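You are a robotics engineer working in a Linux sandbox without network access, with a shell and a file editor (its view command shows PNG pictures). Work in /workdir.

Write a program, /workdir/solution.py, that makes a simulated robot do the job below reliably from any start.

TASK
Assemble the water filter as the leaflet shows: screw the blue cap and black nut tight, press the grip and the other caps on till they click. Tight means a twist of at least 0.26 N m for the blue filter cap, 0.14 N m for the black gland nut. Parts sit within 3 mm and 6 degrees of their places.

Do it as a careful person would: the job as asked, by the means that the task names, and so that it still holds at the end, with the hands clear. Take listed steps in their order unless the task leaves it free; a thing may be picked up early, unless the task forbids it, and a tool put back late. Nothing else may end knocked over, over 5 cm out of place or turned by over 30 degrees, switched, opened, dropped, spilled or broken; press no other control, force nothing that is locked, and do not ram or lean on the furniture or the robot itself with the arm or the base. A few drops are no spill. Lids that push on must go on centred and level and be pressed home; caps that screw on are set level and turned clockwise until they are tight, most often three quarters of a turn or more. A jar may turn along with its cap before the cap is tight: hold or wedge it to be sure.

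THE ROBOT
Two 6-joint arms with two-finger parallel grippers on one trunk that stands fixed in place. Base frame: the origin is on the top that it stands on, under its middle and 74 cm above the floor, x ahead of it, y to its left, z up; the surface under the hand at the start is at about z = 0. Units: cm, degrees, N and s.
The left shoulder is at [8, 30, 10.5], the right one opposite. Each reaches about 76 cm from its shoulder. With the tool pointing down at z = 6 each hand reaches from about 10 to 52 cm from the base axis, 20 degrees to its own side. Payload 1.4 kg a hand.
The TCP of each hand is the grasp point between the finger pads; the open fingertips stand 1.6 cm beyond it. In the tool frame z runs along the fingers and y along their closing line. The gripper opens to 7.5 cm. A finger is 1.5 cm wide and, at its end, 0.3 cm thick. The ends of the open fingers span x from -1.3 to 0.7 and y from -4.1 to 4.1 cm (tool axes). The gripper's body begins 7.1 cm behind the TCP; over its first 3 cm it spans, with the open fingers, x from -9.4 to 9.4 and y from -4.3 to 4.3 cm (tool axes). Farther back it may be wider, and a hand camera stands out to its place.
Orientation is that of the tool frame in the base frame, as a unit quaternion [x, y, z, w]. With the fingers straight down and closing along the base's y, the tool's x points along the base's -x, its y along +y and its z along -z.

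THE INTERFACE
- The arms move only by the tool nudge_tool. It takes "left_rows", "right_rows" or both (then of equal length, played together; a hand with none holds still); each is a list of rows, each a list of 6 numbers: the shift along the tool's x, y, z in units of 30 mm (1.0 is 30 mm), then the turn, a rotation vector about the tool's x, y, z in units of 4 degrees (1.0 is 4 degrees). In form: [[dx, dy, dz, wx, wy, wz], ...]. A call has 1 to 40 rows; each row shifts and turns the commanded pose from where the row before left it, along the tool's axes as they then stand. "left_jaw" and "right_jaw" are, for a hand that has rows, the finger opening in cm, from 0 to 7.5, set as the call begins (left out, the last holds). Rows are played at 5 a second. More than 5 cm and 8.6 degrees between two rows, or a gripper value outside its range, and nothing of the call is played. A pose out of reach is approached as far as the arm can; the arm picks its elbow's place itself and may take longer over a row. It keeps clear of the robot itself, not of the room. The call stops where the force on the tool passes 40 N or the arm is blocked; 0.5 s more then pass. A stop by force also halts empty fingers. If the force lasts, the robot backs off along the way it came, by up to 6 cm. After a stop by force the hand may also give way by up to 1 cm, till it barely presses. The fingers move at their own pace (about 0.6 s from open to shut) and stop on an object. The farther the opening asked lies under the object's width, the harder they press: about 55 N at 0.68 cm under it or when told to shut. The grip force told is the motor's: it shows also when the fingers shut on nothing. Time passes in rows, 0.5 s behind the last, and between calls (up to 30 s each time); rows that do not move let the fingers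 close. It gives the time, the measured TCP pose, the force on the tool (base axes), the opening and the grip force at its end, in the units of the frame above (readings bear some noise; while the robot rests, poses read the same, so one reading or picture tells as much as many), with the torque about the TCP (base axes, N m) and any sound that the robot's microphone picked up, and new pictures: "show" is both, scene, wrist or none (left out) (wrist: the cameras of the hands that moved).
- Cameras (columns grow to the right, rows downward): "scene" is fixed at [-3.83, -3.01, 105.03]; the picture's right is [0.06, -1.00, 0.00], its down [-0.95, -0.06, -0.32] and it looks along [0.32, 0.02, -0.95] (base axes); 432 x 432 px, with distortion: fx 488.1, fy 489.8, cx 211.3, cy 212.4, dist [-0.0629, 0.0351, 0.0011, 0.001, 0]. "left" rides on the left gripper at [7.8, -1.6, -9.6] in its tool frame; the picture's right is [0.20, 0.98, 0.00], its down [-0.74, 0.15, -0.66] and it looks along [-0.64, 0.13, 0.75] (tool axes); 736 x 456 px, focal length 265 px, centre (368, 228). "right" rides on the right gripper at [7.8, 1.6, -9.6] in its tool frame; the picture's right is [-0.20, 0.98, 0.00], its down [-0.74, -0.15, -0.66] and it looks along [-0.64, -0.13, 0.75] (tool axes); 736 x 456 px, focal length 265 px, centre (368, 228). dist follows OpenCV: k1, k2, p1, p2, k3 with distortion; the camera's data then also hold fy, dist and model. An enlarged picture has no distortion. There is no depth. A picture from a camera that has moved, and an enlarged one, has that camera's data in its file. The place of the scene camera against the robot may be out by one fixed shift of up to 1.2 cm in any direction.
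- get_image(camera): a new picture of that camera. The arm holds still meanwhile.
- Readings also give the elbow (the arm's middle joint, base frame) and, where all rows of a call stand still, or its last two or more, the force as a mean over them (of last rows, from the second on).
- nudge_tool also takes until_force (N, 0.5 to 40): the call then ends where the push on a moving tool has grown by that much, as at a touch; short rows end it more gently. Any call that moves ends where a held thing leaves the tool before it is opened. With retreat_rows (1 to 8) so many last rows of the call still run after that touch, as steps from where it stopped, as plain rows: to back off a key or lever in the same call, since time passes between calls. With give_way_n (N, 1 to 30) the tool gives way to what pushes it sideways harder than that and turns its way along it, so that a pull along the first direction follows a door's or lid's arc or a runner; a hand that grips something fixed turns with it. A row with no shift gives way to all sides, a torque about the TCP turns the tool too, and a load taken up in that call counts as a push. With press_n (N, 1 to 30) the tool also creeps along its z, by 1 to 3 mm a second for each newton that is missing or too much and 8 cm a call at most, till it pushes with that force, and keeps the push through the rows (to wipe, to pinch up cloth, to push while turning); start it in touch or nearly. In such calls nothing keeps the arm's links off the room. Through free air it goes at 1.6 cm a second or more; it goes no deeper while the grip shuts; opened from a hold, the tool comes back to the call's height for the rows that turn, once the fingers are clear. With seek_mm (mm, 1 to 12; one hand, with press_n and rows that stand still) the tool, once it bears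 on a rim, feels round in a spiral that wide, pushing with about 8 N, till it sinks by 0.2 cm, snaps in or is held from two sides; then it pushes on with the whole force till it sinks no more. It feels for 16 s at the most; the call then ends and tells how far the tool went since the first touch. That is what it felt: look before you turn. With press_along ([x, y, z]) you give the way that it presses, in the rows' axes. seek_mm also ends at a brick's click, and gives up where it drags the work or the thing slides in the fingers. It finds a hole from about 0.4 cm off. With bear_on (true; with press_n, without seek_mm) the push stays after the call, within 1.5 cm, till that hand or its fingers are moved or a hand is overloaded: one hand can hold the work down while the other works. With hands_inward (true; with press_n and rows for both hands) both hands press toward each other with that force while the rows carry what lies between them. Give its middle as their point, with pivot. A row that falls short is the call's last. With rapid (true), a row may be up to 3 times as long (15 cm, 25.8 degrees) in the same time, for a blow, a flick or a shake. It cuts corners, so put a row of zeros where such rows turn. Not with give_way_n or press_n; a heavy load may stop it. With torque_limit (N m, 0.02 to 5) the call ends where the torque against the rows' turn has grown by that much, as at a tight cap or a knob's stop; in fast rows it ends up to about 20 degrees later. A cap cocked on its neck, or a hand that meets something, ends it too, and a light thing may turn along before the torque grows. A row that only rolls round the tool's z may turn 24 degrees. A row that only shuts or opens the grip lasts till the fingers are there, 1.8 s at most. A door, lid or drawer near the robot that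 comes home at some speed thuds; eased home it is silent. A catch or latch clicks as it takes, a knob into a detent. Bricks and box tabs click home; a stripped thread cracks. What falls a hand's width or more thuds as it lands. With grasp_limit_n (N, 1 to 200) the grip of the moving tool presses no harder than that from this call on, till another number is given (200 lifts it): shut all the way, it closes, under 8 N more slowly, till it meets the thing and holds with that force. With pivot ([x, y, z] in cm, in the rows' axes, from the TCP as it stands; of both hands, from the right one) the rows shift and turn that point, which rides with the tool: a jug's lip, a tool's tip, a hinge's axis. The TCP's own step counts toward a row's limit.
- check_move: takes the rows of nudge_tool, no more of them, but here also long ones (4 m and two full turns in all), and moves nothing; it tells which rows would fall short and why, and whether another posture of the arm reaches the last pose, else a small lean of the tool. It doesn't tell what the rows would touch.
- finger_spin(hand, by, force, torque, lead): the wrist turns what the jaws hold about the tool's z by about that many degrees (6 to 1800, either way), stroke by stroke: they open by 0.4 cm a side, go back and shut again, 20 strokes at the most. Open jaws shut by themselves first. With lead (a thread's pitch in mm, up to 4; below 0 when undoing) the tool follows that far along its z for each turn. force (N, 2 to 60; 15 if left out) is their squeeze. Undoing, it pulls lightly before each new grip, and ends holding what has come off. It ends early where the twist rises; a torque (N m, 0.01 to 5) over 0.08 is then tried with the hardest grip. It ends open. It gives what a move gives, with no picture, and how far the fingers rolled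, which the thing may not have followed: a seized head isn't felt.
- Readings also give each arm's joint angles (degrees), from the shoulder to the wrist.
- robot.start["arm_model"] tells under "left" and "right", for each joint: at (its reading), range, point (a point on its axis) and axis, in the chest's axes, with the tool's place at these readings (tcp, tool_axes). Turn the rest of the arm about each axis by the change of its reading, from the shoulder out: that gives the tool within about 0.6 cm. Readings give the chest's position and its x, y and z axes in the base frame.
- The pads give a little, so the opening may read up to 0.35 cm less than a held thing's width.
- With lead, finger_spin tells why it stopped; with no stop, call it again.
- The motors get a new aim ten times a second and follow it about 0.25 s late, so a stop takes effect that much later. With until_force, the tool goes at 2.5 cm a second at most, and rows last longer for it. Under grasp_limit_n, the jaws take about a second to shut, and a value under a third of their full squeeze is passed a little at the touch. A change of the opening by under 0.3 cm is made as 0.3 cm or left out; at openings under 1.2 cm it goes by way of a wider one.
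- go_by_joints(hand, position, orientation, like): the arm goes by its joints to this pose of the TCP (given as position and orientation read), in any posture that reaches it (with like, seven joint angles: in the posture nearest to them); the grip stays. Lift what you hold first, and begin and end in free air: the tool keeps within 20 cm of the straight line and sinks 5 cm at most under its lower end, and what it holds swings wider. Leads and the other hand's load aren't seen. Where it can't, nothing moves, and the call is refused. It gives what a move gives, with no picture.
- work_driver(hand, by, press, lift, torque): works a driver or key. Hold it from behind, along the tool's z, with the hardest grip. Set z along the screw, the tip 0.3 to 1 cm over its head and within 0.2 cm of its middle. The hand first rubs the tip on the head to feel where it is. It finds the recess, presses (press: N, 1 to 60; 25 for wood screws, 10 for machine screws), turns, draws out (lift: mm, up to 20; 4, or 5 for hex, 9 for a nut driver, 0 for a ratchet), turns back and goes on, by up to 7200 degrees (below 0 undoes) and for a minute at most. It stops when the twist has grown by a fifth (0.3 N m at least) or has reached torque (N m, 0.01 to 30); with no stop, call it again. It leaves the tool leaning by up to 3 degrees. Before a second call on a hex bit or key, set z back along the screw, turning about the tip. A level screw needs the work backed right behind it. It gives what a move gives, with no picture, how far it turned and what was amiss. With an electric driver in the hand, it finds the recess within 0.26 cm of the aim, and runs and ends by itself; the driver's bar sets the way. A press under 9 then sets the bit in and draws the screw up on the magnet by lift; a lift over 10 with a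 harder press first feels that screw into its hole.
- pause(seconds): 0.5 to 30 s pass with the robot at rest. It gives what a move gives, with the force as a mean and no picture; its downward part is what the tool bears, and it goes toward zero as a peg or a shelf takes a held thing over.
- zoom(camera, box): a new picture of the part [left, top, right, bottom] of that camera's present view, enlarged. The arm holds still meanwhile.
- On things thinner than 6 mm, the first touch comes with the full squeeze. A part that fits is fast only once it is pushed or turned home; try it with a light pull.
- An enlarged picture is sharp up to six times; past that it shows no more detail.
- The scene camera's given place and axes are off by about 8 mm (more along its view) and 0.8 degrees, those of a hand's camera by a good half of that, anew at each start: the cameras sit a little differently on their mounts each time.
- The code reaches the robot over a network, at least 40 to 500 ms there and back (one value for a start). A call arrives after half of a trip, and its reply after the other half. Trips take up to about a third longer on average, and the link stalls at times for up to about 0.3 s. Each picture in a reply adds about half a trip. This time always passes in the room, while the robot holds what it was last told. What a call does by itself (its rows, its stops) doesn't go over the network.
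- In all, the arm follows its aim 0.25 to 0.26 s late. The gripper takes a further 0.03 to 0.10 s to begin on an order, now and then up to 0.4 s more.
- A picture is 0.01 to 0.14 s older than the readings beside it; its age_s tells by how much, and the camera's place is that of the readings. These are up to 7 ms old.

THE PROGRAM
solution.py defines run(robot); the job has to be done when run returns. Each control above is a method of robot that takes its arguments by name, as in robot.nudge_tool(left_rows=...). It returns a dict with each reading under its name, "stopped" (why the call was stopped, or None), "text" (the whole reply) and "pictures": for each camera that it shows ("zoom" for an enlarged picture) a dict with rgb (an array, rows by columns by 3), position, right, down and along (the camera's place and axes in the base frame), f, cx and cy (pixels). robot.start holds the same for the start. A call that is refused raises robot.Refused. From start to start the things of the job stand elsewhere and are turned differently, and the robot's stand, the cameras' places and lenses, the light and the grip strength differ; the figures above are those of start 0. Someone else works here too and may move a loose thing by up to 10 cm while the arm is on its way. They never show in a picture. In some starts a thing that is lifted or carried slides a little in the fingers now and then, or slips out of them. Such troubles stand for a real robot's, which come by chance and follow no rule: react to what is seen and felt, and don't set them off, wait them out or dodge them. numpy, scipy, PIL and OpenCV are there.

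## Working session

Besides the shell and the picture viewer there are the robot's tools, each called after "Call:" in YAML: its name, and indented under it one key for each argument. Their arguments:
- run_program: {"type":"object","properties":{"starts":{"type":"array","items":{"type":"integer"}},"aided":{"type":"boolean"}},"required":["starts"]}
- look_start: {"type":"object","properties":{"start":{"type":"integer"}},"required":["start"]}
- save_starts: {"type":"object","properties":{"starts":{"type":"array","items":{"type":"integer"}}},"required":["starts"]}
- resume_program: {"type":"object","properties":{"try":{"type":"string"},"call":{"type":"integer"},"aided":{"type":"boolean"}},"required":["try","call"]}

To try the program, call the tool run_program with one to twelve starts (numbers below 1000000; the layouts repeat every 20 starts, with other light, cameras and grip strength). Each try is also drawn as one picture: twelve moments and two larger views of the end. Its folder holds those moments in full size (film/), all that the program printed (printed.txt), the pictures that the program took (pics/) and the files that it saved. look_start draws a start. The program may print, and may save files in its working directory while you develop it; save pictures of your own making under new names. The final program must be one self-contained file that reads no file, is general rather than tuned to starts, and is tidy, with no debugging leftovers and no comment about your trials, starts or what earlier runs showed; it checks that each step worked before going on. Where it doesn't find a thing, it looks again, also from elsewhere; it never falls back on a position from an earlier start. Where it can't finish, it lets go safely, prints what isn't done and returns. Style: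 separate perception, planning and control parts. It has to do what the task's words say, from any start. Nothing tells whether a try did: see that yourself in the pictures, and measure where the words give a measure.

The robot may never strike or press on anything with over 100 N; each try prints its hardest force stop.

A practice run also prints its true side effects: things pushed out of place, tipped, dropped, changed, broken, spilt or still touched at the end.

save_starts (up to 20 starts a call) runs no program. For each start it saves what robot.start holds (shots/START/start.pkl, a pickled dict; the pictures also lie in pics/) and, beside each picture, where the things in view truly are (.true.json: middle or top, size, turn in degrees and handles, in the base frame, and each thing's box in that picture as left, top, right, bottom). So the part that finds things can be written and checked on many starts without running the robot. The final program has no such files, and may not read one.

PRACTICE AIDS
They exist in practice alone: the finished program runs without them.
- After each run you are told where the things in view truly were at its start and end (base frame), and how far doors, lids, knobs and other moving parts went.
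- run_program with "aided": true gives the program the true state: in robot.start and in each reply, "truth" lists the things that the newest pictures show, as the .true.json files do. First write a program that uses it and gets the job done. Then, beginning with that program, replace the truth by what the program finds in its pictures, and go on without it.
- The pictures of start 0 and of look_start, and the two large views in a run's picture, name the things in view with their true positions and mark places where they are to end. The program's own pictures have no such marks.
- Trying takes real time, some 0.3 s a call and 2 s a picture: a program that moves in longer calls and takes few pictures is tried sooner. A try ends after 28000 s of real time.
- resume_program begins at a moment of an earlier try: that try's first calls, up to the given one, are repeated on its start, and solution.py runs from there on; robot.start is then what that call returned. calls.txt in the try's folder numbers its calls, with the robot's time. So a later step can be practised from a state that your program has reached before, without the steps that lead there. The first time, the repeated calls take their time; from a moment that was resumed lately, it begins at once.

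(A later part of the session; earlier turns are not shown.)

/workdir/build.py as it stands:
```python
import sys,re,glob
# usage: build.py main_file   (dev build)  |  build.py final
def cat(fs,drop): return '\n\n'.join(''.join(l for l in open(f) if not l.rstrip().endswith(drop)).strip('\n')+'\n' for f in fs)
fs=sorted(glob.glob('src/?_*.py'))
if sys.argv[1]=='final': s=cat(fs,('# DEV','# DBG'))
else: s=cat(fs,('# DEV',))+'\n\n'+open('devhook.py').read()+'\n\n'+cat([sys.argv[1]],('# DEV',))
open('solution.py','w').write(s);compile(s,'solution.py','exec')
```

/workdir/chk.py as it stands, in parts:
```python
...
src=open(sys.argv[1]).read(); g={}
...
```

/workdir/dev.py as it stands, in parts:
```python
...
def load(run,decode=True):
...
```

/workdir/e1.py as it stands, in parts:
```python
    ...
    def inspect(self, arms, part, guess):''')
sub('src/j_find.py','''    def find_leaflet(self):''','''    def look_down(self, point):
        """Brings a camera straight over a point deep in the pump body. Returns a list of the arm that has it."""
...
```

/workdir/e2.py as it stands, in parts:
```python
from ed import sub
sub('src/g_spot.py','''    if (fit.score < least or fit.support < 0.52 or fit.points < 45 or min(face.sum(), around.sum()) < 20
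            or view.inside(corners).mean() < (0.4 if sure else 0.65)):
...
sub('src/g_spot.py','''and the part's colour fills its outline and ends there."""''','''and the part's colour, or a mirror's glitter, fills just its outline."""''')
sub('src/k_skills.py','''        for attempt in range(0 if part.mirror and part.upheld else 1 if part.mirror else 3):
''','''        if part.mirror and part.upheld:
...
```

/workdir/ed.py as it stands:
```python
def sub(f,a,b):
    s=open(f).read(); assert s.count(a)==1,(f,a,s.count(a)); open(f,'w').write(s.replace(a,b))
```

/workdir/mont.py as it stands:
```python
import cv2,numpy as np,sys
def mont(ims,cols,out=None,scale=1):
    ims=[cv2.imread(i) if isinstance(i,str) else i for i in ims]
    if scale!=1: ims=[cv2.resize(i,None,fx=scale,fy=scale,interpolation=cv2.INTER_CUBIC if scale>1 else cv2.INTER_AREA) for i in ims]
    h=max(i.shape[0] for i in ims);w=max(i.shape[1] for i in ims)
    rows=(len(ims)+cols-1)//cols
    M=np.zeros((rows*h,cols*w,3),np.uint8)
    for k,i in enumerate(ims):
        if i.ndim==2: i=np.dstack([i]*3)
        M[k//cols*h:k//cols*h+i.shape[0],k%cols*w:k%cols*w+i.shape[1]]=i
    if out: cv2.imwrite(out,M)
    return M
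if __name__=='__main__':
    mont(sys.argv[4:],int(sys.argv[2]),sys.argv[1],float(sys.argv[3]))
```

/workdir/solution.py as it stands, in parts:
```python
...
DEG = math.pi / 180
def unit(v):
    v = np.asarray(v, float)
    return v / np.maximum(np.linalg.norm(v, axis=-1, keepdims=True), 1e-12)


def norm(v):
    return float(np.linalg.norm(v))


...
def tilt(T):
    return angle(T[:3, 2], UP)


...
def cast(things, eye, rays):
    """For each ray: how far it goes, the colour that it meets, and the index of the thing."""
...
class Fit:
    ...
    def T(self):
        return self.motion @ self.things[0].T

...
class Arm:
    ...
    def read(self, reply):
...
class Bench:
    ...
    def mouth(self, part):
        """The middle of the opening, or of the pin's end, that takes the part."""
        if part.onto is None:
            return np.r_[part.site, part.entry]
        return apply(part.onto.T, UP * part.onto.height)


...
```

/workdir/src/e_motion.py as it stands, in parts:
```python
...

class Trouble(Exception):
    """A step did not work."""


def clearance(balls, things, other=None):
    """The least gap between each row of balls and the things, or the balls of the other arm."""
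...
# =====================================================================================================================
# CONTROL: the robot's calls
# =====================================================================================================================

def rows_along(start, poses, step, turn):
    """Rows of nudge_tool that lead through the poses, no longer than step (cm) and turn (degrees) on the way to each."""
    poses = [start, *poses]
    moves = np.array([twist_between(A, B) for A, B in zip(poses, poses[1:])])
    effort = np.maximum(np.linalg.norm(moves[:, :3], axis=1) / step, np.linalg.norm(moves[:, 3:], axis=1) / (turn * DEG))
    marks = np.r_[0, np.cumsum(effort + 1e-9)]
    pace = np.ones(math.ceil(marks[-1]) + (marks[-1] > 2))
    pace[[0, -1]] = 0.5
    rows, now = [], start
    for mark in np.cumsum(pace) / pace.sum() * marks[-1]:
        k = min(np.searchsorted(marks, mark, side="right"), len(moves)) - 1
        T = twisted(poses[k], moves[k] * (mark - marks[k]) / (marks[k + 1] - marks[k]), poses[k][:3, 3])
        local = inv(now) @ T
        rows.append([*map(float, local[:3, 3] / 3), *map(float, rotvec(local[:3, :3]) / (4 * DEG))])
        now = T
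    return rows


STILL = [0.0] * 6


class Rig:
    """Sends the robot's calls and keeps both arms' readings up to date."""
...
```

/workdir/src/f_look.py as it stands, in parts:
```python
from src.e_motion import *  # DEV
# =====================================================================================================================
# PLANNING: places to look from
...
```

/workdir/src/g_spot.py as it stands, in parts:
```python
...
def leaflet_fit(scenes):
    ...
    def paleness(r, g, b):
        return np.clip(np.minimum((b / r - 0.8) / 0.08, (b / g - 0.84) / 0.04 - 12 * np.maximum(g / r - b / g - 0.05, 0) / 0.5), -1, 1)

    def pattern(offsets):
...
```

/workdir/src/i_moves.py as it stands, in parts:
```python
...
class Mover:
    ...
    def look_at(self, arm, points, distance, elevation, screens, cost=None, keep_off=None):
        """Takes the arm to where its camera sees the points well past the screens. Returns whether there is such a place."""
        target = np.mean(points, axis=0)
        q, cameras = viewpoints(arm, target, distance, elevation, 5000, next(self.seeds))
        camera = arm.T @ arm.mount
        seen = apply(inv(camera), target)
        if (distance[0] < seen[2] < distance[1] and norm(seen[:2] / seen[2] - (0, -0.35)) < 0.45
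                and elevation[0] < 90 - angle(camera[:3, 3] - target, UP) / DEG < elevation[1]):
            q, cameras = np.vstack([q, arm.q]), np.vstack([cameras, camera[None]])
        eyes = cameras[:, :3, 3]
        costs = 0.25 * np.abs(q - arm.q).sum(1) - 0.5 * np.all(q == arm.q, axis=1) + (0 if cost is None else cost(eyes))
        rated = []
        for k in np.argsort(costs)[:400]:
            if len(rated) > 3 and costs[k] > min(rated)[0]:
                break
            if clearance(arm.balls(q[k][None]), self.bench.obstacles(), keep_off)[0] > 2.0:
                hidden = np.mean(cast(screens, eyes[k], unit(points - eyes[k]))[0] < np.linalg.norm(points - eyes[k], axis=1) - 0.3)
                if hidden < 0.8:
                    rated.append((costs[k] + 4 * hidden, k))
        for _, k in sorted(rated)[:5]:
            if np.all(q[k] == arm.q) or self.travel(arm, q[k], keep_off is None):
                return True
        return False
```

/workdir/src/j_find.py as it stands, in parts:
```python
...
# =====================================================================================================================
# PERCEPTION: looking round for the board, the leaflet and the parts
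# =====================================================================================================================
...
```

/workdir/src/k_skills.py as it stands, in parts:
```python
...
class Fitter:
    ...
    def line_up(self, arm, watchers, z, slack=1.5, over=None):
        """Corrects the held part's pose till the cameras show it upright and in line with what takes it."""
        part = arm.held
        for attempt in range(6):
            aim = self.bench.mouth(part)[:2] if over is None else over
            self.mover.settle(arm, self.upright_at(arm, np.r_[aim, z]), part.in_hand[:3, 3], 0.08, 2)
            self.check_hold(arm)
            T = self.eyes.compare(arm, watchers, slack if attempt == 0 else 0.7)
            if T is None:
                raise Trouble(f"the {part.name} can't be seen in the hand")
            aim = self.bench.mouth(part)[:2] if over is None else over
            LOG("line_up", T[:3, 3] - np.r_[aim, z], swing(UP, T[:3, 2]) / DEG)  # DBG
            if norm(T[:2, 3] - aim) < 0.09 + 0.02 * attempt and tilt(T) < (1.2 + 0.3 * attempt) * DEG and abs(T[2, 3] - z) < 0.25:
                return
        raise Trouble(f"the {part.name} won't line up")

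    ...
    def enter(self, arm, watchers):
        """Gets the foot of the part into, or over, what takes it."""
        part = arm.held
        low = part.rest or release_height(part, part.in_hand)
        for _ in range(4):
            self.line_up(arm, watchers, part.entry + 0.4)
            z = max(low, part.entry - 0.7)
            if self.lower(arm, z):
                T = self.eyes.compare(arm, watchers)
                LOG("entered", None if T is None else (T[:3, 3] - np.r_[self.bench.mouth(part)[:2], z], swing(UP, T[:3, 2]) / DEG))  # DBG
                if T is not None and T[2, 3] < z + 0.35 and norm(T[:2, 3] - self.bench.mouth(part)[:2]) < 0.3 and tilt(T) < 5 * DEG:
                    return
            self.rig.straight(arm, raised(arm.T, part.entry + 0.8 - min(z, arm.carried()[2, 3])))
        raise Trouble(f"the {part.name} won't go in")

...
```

```bash
cd /workdir && cp -r src bak/src_030 && cat > e3.py <<'EOF'
from ed import sub
s=open('src/e_motion.py').read()
bar='# '+'='*117+'\n'
k=s.index(bar+"# CONTROL: the robot's calls")
trouble='''class Trouble(Exception):
    """A step did not work."""


'''
a,b=s[:k].replace(trouble,''),s[k:]
b=b.replace('\n\nSTILL = [0.0] * 6\n','').replace('def rows_along','STILL = [0.0] * 6\n\n\n'+trouble+'def rows_along',1)
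open('src/e_motion.py','w').write(a.rstrip('\n')+'\n')
open('src/e_rig.py','w').write('from src.e_motion import *  # DEV\n'+b)
sub('src/f_look.py','src.e_motion','src.e_rig')
sub('src/j_find.py','# PERCEPTION: looking round for','# CONTROL: taking the cameras round to look for')
sub('build.py',"fs=sorted(glob.glob('src/?_*.py'))","fs=['src/%s.py'%n for n in 'a_geom b_shapes d_arm c_vision g_spot h_eyes e_motion f_look g_grasp e_rig i_moves j_find k_skills l_job'.split()]")
sub('src/g_spot.py','''        return np.clip(np.minimum((b / r - 0.8) / 0.08, (b / g - 0.84) / 0.04 - 12 * np.maximum(g / r - b / g - 0.05, 0) / 0.5), -1, 1)
''','''        greenish = np.maximum(g / r - b / g - 0.05, 0)
        return np.clip(np.minimum((b / r - 0.8) / 0.08, (b / g - 0.84) / 0.04 - 24 * greenish), -1, 1)
''')
sub('src/i_moves.py','''                hidden = np.mean(cast(screens, eyes[k], unit(points - eyes[k]))[0] < np.linalg.norm(points - eyes[k], axis=1) - 0.3)
''','''                sight = points - eyes[k]
                hidden = np.mean(cast(screens, eyes[k], unit(sight))[0] < np.linalg.norm(sight, axis=1) - 0.3)
''')
sub('src/k_skills.py','''                if T is not None and T[2, 3] < z + 0.35 and norm(T[:2, 3] - self.bench.mouth(part)[:2]) < 0.3 and tilt(T) < 5 * DEG:
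''','''                aim = self.bench.mouth(part)[:2]
                if T is not None and T[2, 3] < z + 0.35 and norm(T[:2, 3] - aim) < 0.3 and tilt(T) < 5 * DEG:
''')
EOF
python e3.py; python build.py final && python chk.py solution.py | grep -v " top$"; grep -n "^# [A-Z][A-Z]" solution.py | cut -c1-140; grep -n -A24 "CONTROL: the robot's calls" solution.py | head -40; python -c "import src.l_job"; python - <<'EOF'
import re
s=open('/workdir/solution.py').read()
print('4 blank lines',len(re.findall(r'\n{4,}',s)), 'trailing ws',len(re.findall(r' \n',s)))
print([m.start() for m in re.finditer(r'[^\n]\n\n?(def|class) ',s) if not s[m.start()-20:m.start()+1].endswith(('=','dataclass','False)'))])
EOF
```

```text
unused run
22:# GEOMETRY (cm and radians; a pose is a 4 x 4 matrix)
255:# SHAPES: the fixtures, the parts and the hand. The work frame has its origin on the table under the pump body's middle.
439:# KINEMATICS, and what the pictures teach about the arm's errors
636:# PERCEPTION: pictures, and fitting shapes to their edges
902:# PERCEPTION: making out the board, the leaflet and loose parts in pictures
1112:# PERCEPTION: what is known of the bench, and measuring with the hands' cameras
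1306:# PLANNING: free paths
1405:# PLANNING: places to look from
1439:# PLANNING: grasps
1664:# CONTROL: the robot's calls
1756:# CONTROL: getting about
1856:# CONTROL: taking the cameras round to look for the board, the leaflet and the parts
1990:# CONTROL: taking a part and putting it in its place
2262:# THE JOB: what to do next, and checking that it worked
1664:# CONTROL: the robot's calls
1665-# =====================================================================================================================
1666-
1667-STILL = [0.0] * 6
1668-
1669-
1670-class Trouble(Exception):
1671-    """A step did not work."""
1672-
1673-
1674-def rows_along(start, poses, step, turn):
1675-    """Rows of nudge_tool that lead through the poses, no longer than step (cm) and turn (degrees) on the way to each."""
1676-    poses = [start, *poses]
1677-    moves = np.array([twist_between(A, B) for A, B in zip(poses, poses[1:])])
1678-    effort = np.maximum(np.linalg.norm(moves[:, :3], axis=1) / step, np.linalg.norm(moves[:, 3:], axis=1) / (turn * DEG))
1679-    marks = np.r_[0, np.cumsum(effort + 1e-9)]
1680-    pace = np.ones(math.ceil(marks[-1]) + (marks[-1] > 2))
1681-    pace[[0, -1]] = 0.5
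1682-    rows, now = [], start
1683-    for mark in np.cumsum(pace) / pace.sum() * marks[-1]:
1684-        k = min(np.searchsorted(marks, mark, side="right"), len(moves)) - 1
1685-        T = twisted(poses[k], moves[k] * (mark - marks[k]) / (marks[k + 1] - marks[k]), poses[k][:3, 3])
1686-        local = inv(now) @ T
1687-        rows.append([*map(float, local[:3, 3] / 3), *map(float, rotvec(local[:3, :3]) / (4 * DEG))])
1688-        now = T
4 blank lines 0 trailing ws 0
[]
```

```bash
cd /workdir && cp solution.py bak/final_031.py
```

```text
(no output)
```

Call:
run_program:
  starts: [602,603,604,606,608,609,611,612,613,614,618,619]

```text
start 602: the program ran to its end; ended at 818 s after 471 calls; force stops 0; side effects: none; picture: runs/031_start602/film.png
truly, at the start (base frame, cm): cream ceramic cartridge middle [50.5, -14.2, 4.6], turned -153.0 degrees; black carbon core middle [42.8, -37.0, 6.4], turned -90.0 degrees; red gasket middle [30.8, -28.0, 2.6], turned -90.0 degrees; mesh strainer middle [45.0, 21.2, 3.4], turned -116.0 degrees; pump piston middle [42.8, 6.0, 7.1], turned -90.0 degrees; blue filter cap middle [29.5, -40.8, 4.6], turned 5.0 degrees; orange dust cap middle [23.5, -43.7, 1.0], turned -153.0 degrees; yellow inlet cap middle [37.0, 28.8, 3.6], turned 96.0 degrees; black gland nut middle [21.7, 1.5, 0.9], turned 70.0 degrees; red palm grip middle [24.6, 23.1, 1.9], turned 33.0 degrees; green hiking shorts middle [22.9, -79.3, 3.3], its own corners (two of the hem, then the upper outer ends) [[18.1, -78.3, 0.1], [18.7, -90.0, 0.1], [29.6, -91.4, 0.5], [32.2, -76.5, 0.3]], the middle of its top edge [25.0, -86.9, 0.1], 19% lying open; filter pump body middle [33.8, -11.0, 6.3], turned -90.0 degrees; water filter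 board middle [36.8, -11.0, 1.8], turned -90.0 degrees
truly, at the end (base frame, cm): pump piston middle [33.7, -9.2, 10.4], turned 113.0 degrees; blue filter cap middle [33.7, -16.6, 13.1], turned 57.0 degrees; orange dust cap middle [33.7, -16.6, 15.7], turned -173.0 degrees; yellow inlet cap middle [33.8, -4.0, 7.4], turned 96.0 degrees; black gland nut middle [33.8, -9.2, 10.9], turned 10.0 degrees; red palm grip middle [18.0, 27.9, 1.2], turned -169.0 degrees; filter pump body middle [33.8, -11.0, 6.3], turned -90.0 degrees; water filter board middle [36.8, -11.0, 1.8], turned -90.0 degrees; water filter leaflet middle [64.3, -11.0, 13.3], turned -90.0 degrees
red grip: the red grip isn't seen where it was
red grip: the right arm finds no way
red grip: the right arm finds no way
red grip: the right arm finds no way
red grip: the right arm finds no way
red grip: the right arm finds no way
red grip: the right arm finds no way
red grip: the right arm finds no way
red grip: the right arm finds no way
red grip: the right arm finds no way
red grip: the right arm finds no way
red grip: the right arm finds no way
red grip: the right arm finds no way
red grip: the right arm finds no way
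red grip: the right arm finds no way
red grip: the right arm finds no way
red grip: the right arm finds no way
Not done: red grip

start 603: the program ran to its end; ended at 952 s after 623 calls; force stops 0; side effects: none; picture: runs/031_start603/film.png
truly, at the start (base frame, cm): cream ceramic cartridge middle [51.4, -12.5, 4.3], turned 97.0 degrees; black carbon core middle [42.8, -27.0, 6.4], turned -90.0 degrees; mesh strainer middle [35.4, 32.7, 3.4], turned 48.0 degrees; steel valve ball middle [29.8, 15.0, 3.1], turned -90.0 degrees; pump piston middle [42.8, 16.0, 7.1], turned -90.0 degrees; blue filter cap middle [24.0, -29.9, 3.9], turned -35.0 degrees; orange dust cap middle [42.8, -39.8, 2.5], turned -22.0 degrees; yellow inlet cap middle [49.4, 32.8, 2.7], turned 64.0 degrees; black gland nut middle [23.4, 17.6, 0.9], turned 84.0 degrees; red palm grip middle [24.2, 29.7, 1.2], turned 88.0 degrees; filter pump body middle [33.8, -1.0, 6.3], turned -90.0 degrees; water filter board middle [36.8, -1.0, 1.8], turned -90.0 degrees; water filter leaflet middle [63.5, 0.3, 13.3], turned -93.0 degrees; green hiking shorts middle [22.9, -69.3, 3.3], its own corners (two of the hem, then the upper outer ends) [[18.1, -68.3, 0.1], [18.7, -80.0, 0.1], [29.6, -81.4, 0.5], [32.2, -66.5, 0.3]], the middle of its top edge [25.0, -76.9, 0.1], 19% lying open
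truly, at the end (base frame, cm): pump piston middle [33.8, 0.7, 10.4], turned 165.0 degrees; blue filter cap middle [33.8, -6.6, 13.1], turned 88.0 degrees; orange dust cap middle [33.8, -6.6, 15.7], turned 57.0 degrees; yellow inlet cap middle [33.8, 6.0, 7.4], turned -46.0 degrees; black gland nut middle [33.8, 0.8, 10.9], turned 35.0 degrees; red palm grip middle [33.8, 0.7, 16.0], turned -22.0 degrees; filter pump body middle [33.8, -1.0, 6.3], turned -90.0 degrees; water filter board middle [36.8, -1.0, 1.8], turned -90.0 degrees; water filter leaflet middle [63.5, 0.3, 13.3], turned -93.0 degrees
gasket: the gasket doesn't sit in its place
gasket: the gasket doesn't sit in its place
The water filter is assembled.

start 604: the program ran to its end; ended at 890 s after 518 calls; force stops 0; side effects: none; picture: runs/031_start604/film.png
truly, at the start (base frame, cm): cream ceramic cartridge middle [44.9, -17.0, 6.1], turned -171.0 degrees; black carbon core middle [42.8, -37.0, 6.4], turned -90.0 degrees; red gasket middle [30.8, -28.0, 2.6], turned -90.0 degrees; mesh strainer middle [44.0, 19.4, 3.4], turned -132.0 degrees; pump piston middle [42.8, 6.0, 7.1], turned -90.0 degrees; blue filter cap middle [22.3, -40.8, 3.1], turned -31.0 degrees; orange dust cap middle [51.1, -36.8, 1.0], turned -16.0 degrees; yellow inlet cap middle [34.8, 28.1, 3.6], turned 122.0 degrees; black gland nut middle [25.3, -4.5, 1.9], turned 82.0 degrees; red palm grip middle [45.5, 32.3, 2.7], turned 96.0 degrees; filter pump body middle [33.8, -11.0, 6.3], turned -90.0 degrees; water filter board middle [36.8, -11.0, 1.8], turned -90.0 degrees; water filter leaflet middle [61.2, -5.9, 13.3], turned -89.0 degrees
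truly, at the end (base frame, cm): pump piston middle [33.8, -9.2, 10.4], turned 89.0 degrees; blue filter cap middle [33.8, -16.6, 13.1], turned -59.0 degrees; orange dust cap middle [33.8, -16.6, 15.7], turned 14.0 degrees; yellow inlet cap middle [33.8, -4.0, 7.4], turned 142.0 degrees; black gland nut middle [33.8, -9.2, 10.9], turned -27.0 degrees; red palm grip middle [33.8, -9.2, 16.0], turned -34.0 degrees; filter pump body middle [33.8, -11.0, 6.3], turned -90.0 degrees; water filter board middle [36.8, -11.0, 1.8], turned -90.0 degrees; water filter leaflet middle [61.2, -5.9, 13.3], turned -89.0 degrees
The water filter is assembled.

start 606: the program ran to its end; ended at 1049 s after 608 calls; force stops 0; side effects: none; picture: runs/031_start606/film.png
truly, at the start (base frame, cm): cream ceramic cartridge middle [50.2, -6.5, 4.6], turned 47.0 degrees; black carbon core middle [42.8, -37.0, 6.4], turned -90.0 degrees; red gasket middle [30.8, -28.0, 2.6], turned -90.0 degrees; mesh strainer middle [30.5, 30.4, 3.4], turned -125.0 degrees; steel valve ball middle [29.8, 5.0, 3.1], turned -90.0 degrees; pump piston middle [42.8, 6.0, 7.1], turned -90.0 degrees; blue filter cap middle [21.2, -22.2, 3.1], turned 114.0 degrees; orange dust cap middle [48.4, -44.6, 1.0], turned 77.0 degrees; yellow inlet cap middle [51.8, 17.7, 2.1], turned 53.0 degrees; black gland nut middle [24.9, 2.4, 1.7], turned -170.0 degrees; red palm grip middle [41.5, 28.9, 2.7], turned 138.0 degrees; filter pump body middle [33.8, -11.0, 6.3], turned -90.0 degrees; water filter board middle [36.8, -11.0, 1.8], turned -90.0 degrees; water filter leaflet middle [64.3, -11.0, 13.3], turned -90.0 degrees
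truly, at the end (base frame, cm): pump piston middle [33.8, -9.2, 10.4], turned 147.0 degrees; blue filter cap middle [33.8, -16.6, 13.1], turned 44.0 degrees; orange dust cap middle [33.8, -16.6, 15.7], turned 99.0 degrees; yellow inlet cap middle [33.8, -4.0, 7.4], turned -26.0 degrees; black gland nut middle [33.8, -9.2, 10.9], turned 48.0 degrees; red palm grip middle [33.7, -9.2, 16.0], turned 37.0 degrees; filter pump body middle [33.8, -11.0, 6.3], turned -90.0 degrees; water filter board middle [36.8, -11.0, 1.8], turned -90.0 degrees; water filter leaflet middle [64.3, -11.0, 13.3], turned -90.0 degrees
gasket: the gasket doesn't sit in its place
gasket: the gasket doesn't sit in its place
black nut: the black nut isn't seen where it was
black nut: the black nut isn't seen where it was
black nut: the black nut isn't seen where it was
The water filter is assembled.

start 608: the program ran to its end; ended at 952 s after 540 calls; force stops 0; side effects: none; picture: runs/031_start608/film.png
truly, at the start (base frame, cm): cream ceramic cartridge middle [38.7, -25.0, 6.1], turned 57.0 degrees; black carbon core middle [37.8, -42.0, 6.4], turned -90.0 degrees; red gasket middle [25.8, -33.0, 2.6], turned -90.0 degrees; steel valve ball middle [24.8, 0.0, 3.1], turned -90.0 degrees; pump piston middle [37.8, 1.0, 7.1], turned -90.0 degrees; blue filter cap middle [16.1, -21.1, 3.1], turned 172.0 degrees; orange dust cap middle [26.6, -58.4, 2.5], turned 77.0 degrees; yellow inlet cap middle [41.9, 11.0, 3.6], turned 102.0 degrees; black gland nut middle [19.0, 21.2, 0.9], turned -99.0 degrees; red palm grip middle [16.6, -5.7, 1.2], turned -165.0 degrees; water filter leaflet middle [55.6, -19.6, 13.3], turned -89.0 degrees; filter pump body middle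 [28.8, -16.0, 6.3], turned -90.0 degrees; water filter board middle [31.8, -16.0, 1.8], turned -90.0 degrees
truly, at the end (base frame, cm): pump piston middle [28.8, -14.2, 10.4], turned -175.0 degrees; blue filter cap middle [28.8, -21.5, 13.1], turned -177.0 degrees; orange dust cap middle [28.8, -21.5, 15.7], turned -163.0 degrees; yellow inlet cap middle [28.8, -8.9, 7.4], turned 12.0 degrees; black gland nut middle [28.8, -14.1, 10.9], turned 171.0 degrees; red palm grip middle [28.8, -14.3, 16.0], turned 76.0 degrees; filter pump body middle [28.8, -15.9, 6.3], turned -90.0 degrees; water filter board middle [31.8, -16.0, 1.8], turned -90.0 degrees; water filter leaflet middle [55.6, -19.6, 13.3], turned -89.0 degrees
gasket: the gasket doesn't sit in its place
gasket: the gasket doesn't sit in its place
The water filter is assembled.

start 609: the program ran to its end; ended at 878 s after 542 calls; force stops 0; side effects: none; picture: runs/031_start609/film.png
truly, at the start (base frame, cm): cream ceramic cartridge middle [49.6, -15.8, 4.6], turned -136.0 degrees; black carbon core middle [42.8, -27.0, 6.4], turned -90.0 degrees; red gasket middle [30.8, -18.0, 2.6], turned -90.0 degrees; mesh strainer middle [36.5, 36.2, 3.4], turned -143.0 degrees; steel valve ball middle [29.8, 15.0, 3.1], turned -90.0 degrees; pump piston middle [42.8, 16.0, 7.1], turned -90.0 degrees; blue filter cap middle [20.6, -22.1, 3.1], turned 49.0 degrees; orange dust cap middle [36.2, -39.6, 2.5], turned 14.0 degrees; yellow inlet cap middle [49.7, 28.4, 2.1], turned 65.0 degrees; black gland nut middle [21.4, 22.4, 0.9], turned 23.0 degrees; red palm grip middle [27.3, 7.9, 2.7], turned -85.0 degrees; filter pump body middle [33.8, -1.0, 6.3], turned -90.0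 degrees; water filter board middle [36.8, -1.0, 1.8], turned -90.0 degrees; water filter leaflet middle [64.2, -1.7, 13.3], turned -91.0 degrees; green hiking shorts middle [22.9, -69.3, 3.3], its own corners (two of the hem, then the upper outer ends) [[18.1, -68.3, 0.1], [18.7, -80.0, 0.1], [29.6, -81.4, 0.5], [32.2, -66.5, 0.3]], the middle of its top edge [25.0, -76.9, 0.1], 19% lying open
truly, at the end (base frame, cm): pump piston middle [33.8, 0.9, 10.4], turned 131.0 degrees; blue filter cap middle [33.8, -6.6, 13.1], turned -70.0 degrees; orange dust cap middle [33.8, -6.6, 15.7], turned 64.0 degrees; yellow inlet cap middle [33.8, 6.0, 7.4], turned -45.0 degrees; black gland nut middle [33.8, 0.8, 10.9], turned -87.0 degrees; red palm grip middle [33.8, 0.9, 16.0], turned -103.0 degrees; filter pump body middle [33.8, -1.0, 6.3], turned -90.0 degrees; water filter board middle [36.8, -1.0, 1.8], turned -90.0 degrees; water filter leaflet middle [64.2, -1.7, 13.3], turned -91.0 degrees
gasket: the gasket doesn't sit in its place
gasket: the gasket doesn't sit in its place
The water filter is assembled.

start 611: the program ran to its end; ended at 970 s after 586 calls; force stops 0; side effects: none; picture: runs/031_start611/film.png
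truly, at the start (base frame, cm): cream ceramic cartridge middle [43.7, 1.7, 6.1], turned -20.0 degrees; black carbon core middle [42.8, -32.0, 6.4], turned -90.0 degrees; red gasket middle [30.8, -23.0, 2.6], turned -90.0 degrees; mesh strainer middle [22.0, 2.6, 1.9], turned 49.0 degrees; steel valve ball middle [29.8, 10.0, 3.1], turned -90.0 degrees; pump piston middle [42.8, 11.0, 7.1], turned -90.0 degrees; blue filter cap middle [24.2, -10.9, 4.0], turned -63.0 degrees; orange dust cap middle [48.5, -29.5, 1.0], turned -105.0 degrees; yellow inlet cap middle [31.7, 44.4, 1.6], turned -138.0 degrees; black gland nut middle [45.2, 32.0, 2.4], turned 136.0 degrees; red palm grip middle [45.7, 17.5, 2.7], turned -152.0 degrees; filter pump body middle [33.8, -6.0, 6.3], turned -90.0 degrees; water filter board middle [36.8, -6.0, 1.8], turned -90.0 degrees; water filter leaflet middle [62.8, 1.7, 13.3], turned -96.0 degrees
truly, at the end (base frame, cm): pump piston middle [33.8, -4.3, 10.4], turned 130.0 degrees; blue filter cap middle [33.8, -11.6, 13.1], turned 180.0 degrees; orange dust cap middle [33.8, -11.6, 15.7], turned -76.0 degrees; yellow inlet cap middle [33.9, 1.0, 7.4], turned -63.0 degrees; black gland nut middle [33.8, -4.2, 10.9], turned 166.0 degrees; red palm grip middle [33.8, -4.3, 16.0], turned -111.0 degrees; filter pump body middle [33.8, -6.0, 6.3], turned -90.0 degrees; water filter board middle [36.8, -6.0, 1.8], turned -90.0 degrees; water filter leaflet middle [62.8, 1.7, 13.3], turned -96.0 degrees
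gasket: the gasket doesn't sit in its place
gasket: the gasket doesn't sit in its place
The water filter is assembled.

start 612: the program ran to its end; ended at 893 s after 544 calls; force stops 0; side effects: none; picture: runs/031_start612/film.png
truly, at the start (base frame, cm): cream ceramic cartridge middle [43.2, 10.4, 6.1], turned 179.0 degrees; black carbon core middle [42.8, -27.0, 6.4], turned -90.0 degrees; red gasket middle [30.8, -18.0, 2.6], turned -90.0 degrees; mesh strainer middle [52.4, 30.4, 1.9], turned 1.0 degrees; steel valve ball middle [29.8, 15.0, 3.1], turned -90.0 degrees; pump piston middle [42.8, 16.0, 7.1], turned -90.0 degrees; blue filter cap middle [20.0, -12.3, 3.1], turned -19.0 degrees; orange dust cap middle [31.1, -38.4, 2.5], turned 99.0 degrees; yellow inlet cap middle [46.1, 27.7, 3.6], turned -115.0 degrees; black gland nut middle [21.5, 14.8, 0.9], turned 23.0 degrees; red palm grip middle [47.1, 37.3, 2.7], turned -26.0 degrees; filter pump body middle [33.8, -1.0, 6.3], turned -90.0 degrees; water filter board middle [36.8, -1.0, 1.8], turned -90.0 degrees; water filter leaflet middle [61.0, -3.6, 13.3], turned -93.0 degrees
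truly, at the end (base frame, cm): pump piston middle [33.9, 0.8, 10.4], turned -170.0 degrees; blue filter cap middle [33.8, -6.6, 13.1], turned -68.0 degrees; orange dust cap middle [33.8, -6.6, 15.7], turned 108.0 degrees; yellow inlet cap middle [33.9, 6.0, 7.4], turned 125.0 degrees; black gland nut middle [33.9, 0.8, 10.9], turned 98.0 degrees; red palm grip middle [33.9, 0.8, 16.0], turned -106.0 degrees; filter pump body middle [33.8, -1.0, 6.3], turned -90.0 degrees; water filter board middle [36.8, -1.0, 1.8], turned -90.0 degrees; water filter leaflet middle [61.0, -3.6, 13.3], turned -93.0 degrees
The water filter is assembled.

start 613: the program ran to its end; ended at 949 s after 542 calls; force stops 0; side effects: none; picture: runs/031_start613/film.png
truly, at the start (base frame, cm): cream ceramic cartridge middle [38.4, -19.1, 6.1], turned -17.0 degrees; black carbon core middle [42.8, -27.0, 6.4], turned -90.0 degrees; red gasket middle [30.7, -18.0, 2.6], turned -90.0 degrees; mesh strainer middle [22.4, 36.3, 1.9], turned -23.0 degrees; pump piston middle [42.8, 16.0, 7.1], turned -90.0 degrees; blue filter cap middle [20.2, -8.7, 3.1], turned -140.0 degrees; orange dust cap middle [40.8, -32.7, 2.5], turned 16.0 degrees; yellow inlet cap middle [39.3, 40.2, 3.6], turned 161.0 degrees; black gland nut middle [33.1, 26.9, 2.4], turned 78.0 degrees; red palm grip middle [52.4, 31.4, 1.2], turned -77.0 degrees; filter pump body middle [33.8, -1.0, 6.3], turned -90.0 degrees; water filter board middle [36.8, -1.0, 1.8], turned -90.0 degrees; water filter leaflet middle [62.2, -3.4, 13.3], turned -90.0 degrees; green hiking shorts middle [22.9, -69.3, 3.3], its own corners (two of the hem, then the upper outer ends) [[18.1, -68.3, 0.1],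 [18.7, -80.0, 0.1], [29.6, -81.4, 0.5], [32.2, -66.5, 0.3]], the middle of its top edge [25.0, -76.9, 0.1], 19% lying open
truly, at the end (base frame, cm): pump piston middle [33.8, 0.7, 10.4], turned 112.0 degrees; blue filter cap middle [33.8, -6.6, 13.1], turned 111.0 degrees; orange dust cap middle [33.8, -6.6, 15.7], turned -39.0 degrees; yellow inlet cap middle [33.9, 6.0, 7.4], turned 141.0 degrees; black gland nut middle [33.8, 0.8, 10.9], turned -3.0 degrees; red palm grip middle [33.8, 0.8, 16.0], turned -78.0 degrees; filter pump body middle [33.8, -1.0, 6.3], turned -90.0 degrees; water filter board middle [36.8, -1.0, 1.8], turned -90.0 degrees; water filter leaflet middle [62.2, -3.4, 13.3], turned -90.0 degrees
orange cap: the orange cap isn't seen where it was
The water filter is assembled.

start 614: the program ran to its end; ended at 829 s after 525 calls; force stops 0; side effects: none; picture: runs/031_start614/film.png
truly, at the start (base frame, cm): cream ceramic cartridge middle [36.1, -4.6, 6.1], turned -52.0 degrees; black carbon core middle [37.8, -32.0, 6.4], turned -90.0 degrees; red gasket middle [25.8, -23.0, 2.6], turned -90.0 degrees; mesh strainer middle [17.1, 18.4, 1.9], turned -4.0 degrees; pump piston middle [37.8, 11.0, 7.1], turned -90.0 degrees; blue filter cap middle [24.5, -34.0, 4.6], turned -34.0 degrees; orange dust cap middle [41.9, -36.3, 2.5], turned 123.0 degrees; yellow inlet cap middle [38.0, 26.1, 3.6], turned -110.0 degrees; black gland nut middle [26.6, 15.2, 2.4], turned -134.0 degrees; red palm grip middle [33.9, 35.5, 2.7], turned -3.0 degrees; filter pump body middle [28.8, -6.0, 6.3], turned -90.0 degrees; water filter board middle [31.8, -6.0, 1.8], turned -90.0 degrees; water filter leaflet middle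 [57.4, -1.6, 13.3], turned -82.0 degrees
truly, at the end (base frame, cm): pump piston middle [28.8, -4.3, 10.4], turned 92.0 degrees; blue filter cap middle [28.8, -11.6, 13.1], turned -63.0 degrees; orange dust cap middle [28.8, -11.6, 15.7], turned -177.0 degrees; yellow inlet cap middle [28.8, 1.0, 7.4], turned 100.0 degrees; black gland nut middle [28.8, -4.2, 10.9], turned -105.0 degrees; red palm grip middle [28.8, -4.3, 16.0], turned -83.0 degrees; filter pump body middle [28.8, -6.0, 6.3], turned -90.0 degrees; water filter board middle [31.8, -6.0, 1.8], turned -90.0 degrees; water filter leaflet middle [57.4, -1.6, 13.3], turned -82.0 degrees
gasket: the gasket doesn't sit in its place
gasket: the gasket doesn't sit in its place
The water filter is assembled.

start 618: the program ran to its end; ended at 847 s after 548 calls; force stops 0; side effects: none; picture: runs/031_start618/film.png
truly, at the start (base frame, cm): cream ceramic cartridge middle [42.7, -14.4, 6.1], turned -8.0 degrees; black carbon core middle [42.8, -37.0, 6.4], turned -90.0 degrees; red gasket middle [30.8, -28.0, 2.6], turned -90.0 degrees; mesh strainer middle [30.6, 8.7, 3.4], turned 97.0 degrees; pump piston middle [42.8, 6.0, 7.1], turned -90.0 degrees; blue filter cap middle [24.3, -12.7, 4.0], turned 33.0 degrees; orange dust cap middle [41.8, -40.1, 2.5], turned 92.0 degrees; yellow inlet cap middle [34.5, 31.6, 3.6], turned -29.0 degrees; black gland nut middle [48.5, 14.4, 1.8], turned -50.0 degrees; red palm grip middle [31.8, 24.0, 2.7], turned -17.0 degrees; filter pump body middle [33.8, -11.0, 6.3], turned -90.0 degrees; water filter board middle [36.8, -11.0, 1.8], turned -90.0 degrees; water filter leaflet middle [61.3, -16.6, 13.3], turned -87.0 degrees
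truly, at the end (base frame, cm): pump piston middle [33.8, -9.3, 10.4], turned 101.0 degrees; blue filter cap middle [33.8, -16.6, 13.1], turned -91.0 degrees; orange dust cap middle [33.8, -16.6, 15.7], turned 24.0 degrees; yellow inlet cap middle [33.8, -4.0, 7.4], turned -10.0 degrees; black gland nut middle [33.8, -9.2, 10.9], turned -153.0 degrees; red palm grip middle [33.7, -9.2, 16.0], turned -18.0 degrees; filter pump body middle [33.8, -11.0, 6.3], turned -90.0 degrees; water filter board middle [36.8, -11.0, 1.8], turned -90.0 degrees; water filter leaflet middle [61.3, -16.6, 13.3], turned -87.0 degrees
The water filter is assembled.

start 619: the program ran to its end; ended at 969 s after 540 calls; force stops 0; side effects: none; picture: runs/031_start619/film.png
truly, at the start (base frame, cm): cream ceramic cartridge middle [50.0, 9.5, 4.6], turned 81.0 degrees; black carbon core middle [42.8, -27.0, 6.4], turned -90.0 degrees; red gasket middle [30.8, -18.0, 2.6], turned -90.0 degrees; mesh strainer middle [39.5, 32.5, 3.4], turned -112.0 degrees; steel valve ball middle [29.8, 15.0, 3.1], turned -90.0 degrees; pump piston middle [42.8, 16.0, 7.1], turned -90.0 degrees; blue filter cap middle [24.3, -26.2, 4.0], turned 62.0 degrees; orange dust cap middle [30.8, -37.1, 2.5], turned -175.0 degrees; yellow inlet cap middle [31.4, 19.7, 3.6], turned -164.0 degrees; black gland nut middle [51.9, 27.3, 0.9], turned 151.0 degrees; red palm grip middle [39.8, 22.3, 2.7], turned -38.0 degrees; filter pump body middle [33.8, -1.0, 6.3], turned -90.0 degrees; water filter board middle [36.8, -1.0, 1.8], turned -90.0 degrees; water filter leaflet middle [64.6, -5.1, 13.3], turned -92.0 degrees; green hiking shorts middle [22.9, -69.3, 3.3], its own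 corners (two of the hem, then the upper outer ends) [[18.1, -68.3, 0.1], [18.7, -80.0, 0.1], [29.6, -81.4, 0.5], [32.2, -66.5, 0.3]], the middle of its top edge [25.0, -76.9, 0.1], 19% lying open
truly, at the end (base frame, cm): pump piston middle [33.8, 0.7, 10.4], turned 138.0 degrees; blue filter cap middle [33.8, -6.6, 13.1], turned -12.0 degrees; orange dust cap middle [33.8, -6.6, 15.7], turned 175.0 degrees; yellow inlet cap middle [33.9, 6.0, 7.4], turned -174.0 degrees; black gland nut middle [33.8, 0.8, 10.9], turned 152.0 degrees; red palm grip middle [33.8, 0.8, 16.0], turned -99.0 degrees; filter pump body middle [33.8, -1.0, 6.3], turned -90.0 degrees; water filter board middle [36.8, -1.0, 1.8], turned -90.0 degrees; water filter leaflet middle [64.6, -5.1, 13.3], turned -92.0 degrees
The water filter is assembled.
```

View /workdir/runs/031_start602/film.png

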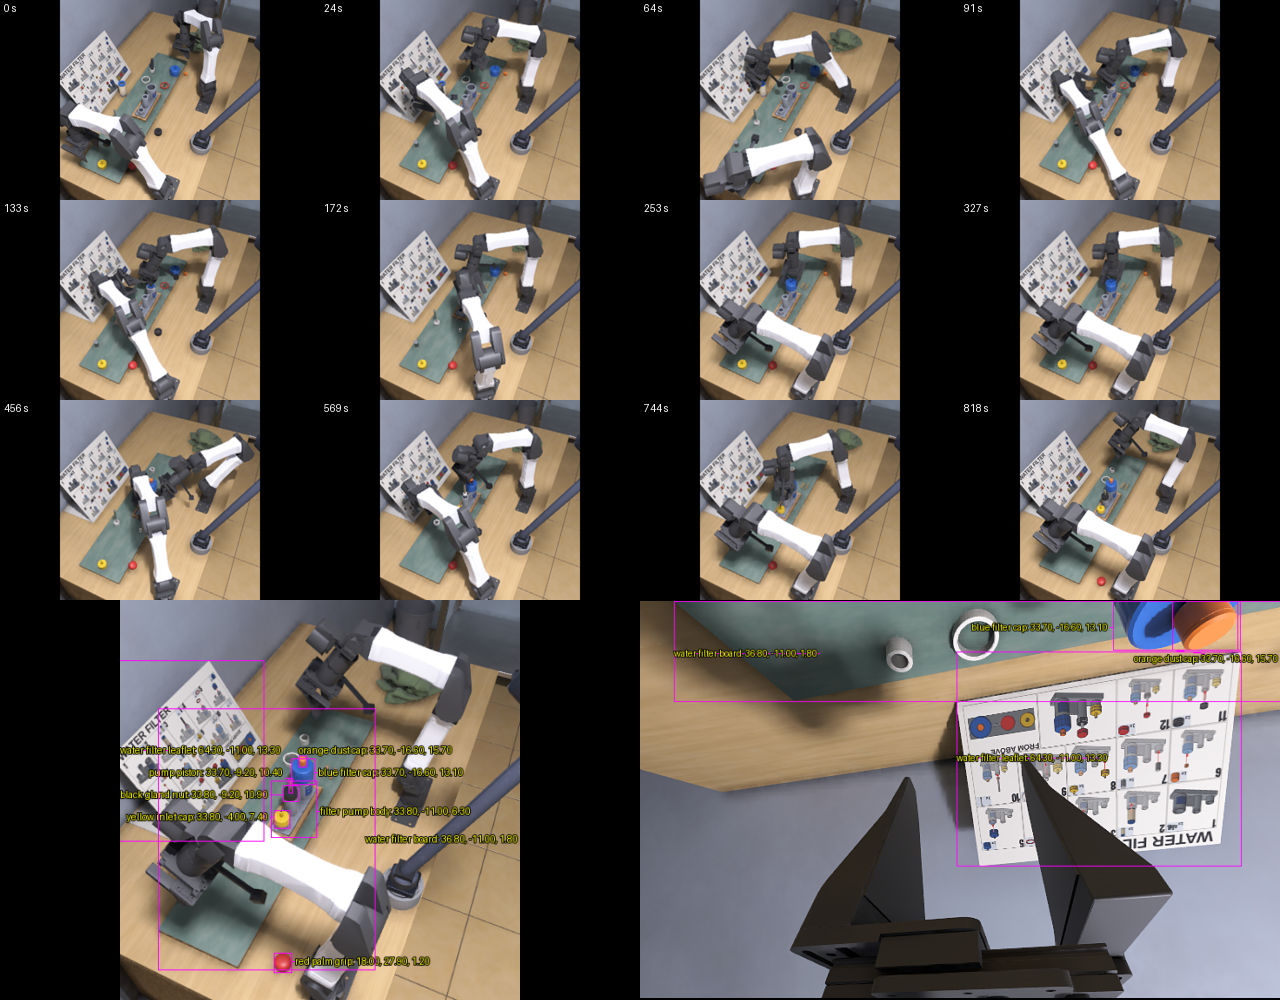

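```bash
cd /workdir; tail -32 runs/031_start602/calls.txt | cut -c1-200; ls runs/031_start602/pics | tail -8; cat dev.py | head -40
```

```text
440 750.8 s nudge_tool
441 751.6 s nudge_tool
442 753.1 s nudge_tool
443 761.6 s nudge_tool
444 762.4 s nudge_tool
445 763.9 s nudge_tool
446 769.8 s nudge_tool
447 770.6 s nudge_tool
448 772.0 s nudge_tool
449 778.0 s nudge_tool
450 778.8 s nudge_tool
451 779.7 s nudge_tool
452 780.5 s nudge_tool
453 781.4 s nudge_tool
454 782.3 s nudge_tool
455 783.1 s nudge_tool
456 784.0 s nudge_tool
457 784.8 s nudge_tool
458 786.3 s nudge_tool
459 787.3 s nudge_tool
460 787.5 s zoom
461 791.1 s nudge_tool
462 792.0 s nudge_tool
463 795.2 s nudge_tool
464 797.8 s nudge_tool
465 797.9 s get_image
466 798.5 s zoom
467 800.5 s get_image
468 801.3 s zoom
469 805.8 s nudge_tool
470 808.9 s nudge_tool
471 818.4 s nudge_tool
515_left.json
515_left.png
516_zoom.json
516_zoom.png
517_left.json
517_left.png
518_zoom.json
518_zoom.png
import pickle,cv2,numpy as np,time
from mont import mont
from src.a_geom import *
from src.c_vision import *
np.set_printoptions(precision=2,suppress=True,linewidth=200)
def camT(p):
    R=np.c_[p['right'],p['down'],p['along']];return pose(p['position'],Rotation.from_matrix(R).as_matrix())
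def toolT(r,s): return pose(r[s+'_position'],Rotation.from_quat(r[s+'_orientation']).as_matrix())
def draw(view,things,others=[],k=1,gamma=1,im=None,col=None,crop=False):
    if im is None:
        im=view.rgb[:,:,::-1]
        im=cv2.resize((255*(im/255.)**gamma).astype(np.uint8),None,fx=k,fy=k,interpolation=cv2.INTER_CUBIC)
    o=Outline(view,things,others,np.zeros(3),4.0)
    if len(o):
        miss,clear=o.measure(1.0)
        for p,m,c in zip(o.pixels,miss,clear):
            q=((p+.5)*k-.5)*16
            cv2.circle(im,(int(q[0]),int(q[1])),14,col or ((0,255,0) if abs(m)<1.2 and c>.15 else (255,0,255)),-1,cv2.LINE_AA,4)
        if crop:
            lo=np.maximum(o.pixels.min(0)-12,0)*k;hi=(o.pixels.max(0)+12)*k
            im=im[int(lo[1]):int(hi[1]),int(lo[0]):int(hi[0])]
    return im
PAL=np.array([(0,0,0),(60,140,60),(90,160,200),(128,128,128),(30,30,30),(255,60,0),(0,0,255),(0,128,255),(0,255,255),(200,230,230)],np.uint8)
from src.e_motion import *
def load(run,decode=True):
    out=[];f=open(f'/workdir/runs/{run}/log.stream','rb')
    while True:
        try: n,kw,r=pickle.load(f)
        except Exception: return out
        if isinstance(r,dict) and decode:
            for p in r['pictures'].values(): p['rgb']=cv2.imdecode(p['rgb'],1)
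        out.append((n,kw,r))
```

```bash
cd /workdir && cat off.py; cat t27.py | head -50; python - <<'EOF'
import pickle
s=pickle.load(open('/workdir/shots/2/start.pkl','rb'))
m=s['arm_model']['left']
for k in('range','point','axis'): print(k,m[k])
EOF
```

```text
# offline access to checkpoints with the current dev build
import sys,os,types,pickle,time
import numpy as np
import solution as S
from solution import *
from solution import _U
from dev import load,toolT
from mont import mont
S.LOG=lambda *a:None; S.DBG=lambda *a:None
def ck(run,n):
    F=_U(open(f'/workdir/runs/{run}/ck_{n}.pkl','rb')).load()
    for p,q in zip(F.bench.parts,leaflet_parts()):
        for k,v in vars(q).items():
            if k not in('T','in_hand','placed','onto','fast','turned','upheld','misses','last_seen') or not hasattr(p,k): setattr(p,k,v)
    return F
def row_poses(T,rows):
    out=[]
    for r in rows:
        T=T@pose(np.array(r[:3])*3,rot(np.array(r[3:])*4*DEG)); out.append(T)
    return np.array(out)
def last_pose(L,i,s):
    while s+'_position' not in L[i][2]: i-=1
    return toolT(L[i][2],s)
def trace(F,L,i,things,gap=None):
    n,kw,r=L[i]
    for s in('left','right'):
        if s+'_rows' in kw:
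            a=F.rig.arms[s]; Ts=row_poses(last_pose(L,i-1,s),kw[s+'_rows']); q=a.chain.solve(Ts)[0]
            c=clearance(a.balls(q,gap or r[s+'_finger_gap']),things)
            print(i,s,'gap',r[s+'_finger_gap'],'min',c.min().round(2),c.round(1)); return a.true_poses(q)
from off import *
import glob
for run in sorted(glob.glob('runs/024_*')):
    cks=sorted(int(c.split('_')[-1][:-4]) for c in glob.glob(run+'/ck_*.pkl')); F=ck(run[5:],cks[-1]); o=[]
    for p in F.bench.parts: p.T=None; p.placed=False
    for p in F.bench.parts:
        p.T=pose((*p.site,p.seat-.15*(p.finish=='click'))); p.placed=True; p.misses=[]
        if p.finish!='screw' and not p.mirror:
            r=[]
            for k in range(2):
                pl=pushing_plan(F.arms,p,F.bench.obstacles(p))
                r.append(f'{pl.arm.side[0]}{lean_of(pl.in_hand):.0f}' if pl else 'NONE')
                if pl: p.misses.append(pl.hand)
            o.append(p.name[:4]+':'+','.join(r))
    print(run[-3:],*o)
range [[-148.0, 173.0], [-88.0, 118.0], [0.0, 0.0], [2.0, 175.0], [-88.0, 88.0], [2.0, 178.0], [-118.0, 118.0]]
point [[6.0, 30.0, -4.09], [8.0, 29.99, 0.0], [8.0, 29.99, 0.0], [19.03, 29.94, 23.99], [44.16, 29.82, 26.12], [48.14, 29.8, 18.74], [44.21, 29.8, 15.19]]
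axis [[0.0, 0.0, -1.0], [0.0048, 1.0, 0.0], [0.0, 0.0, 0.0], [0.0048, 1.0, 0.0], [0.0048, 1.0, 0.0], [1.0, -0.0048, 0.0046], [-0.0046, 0.0046, 1.0]]
```

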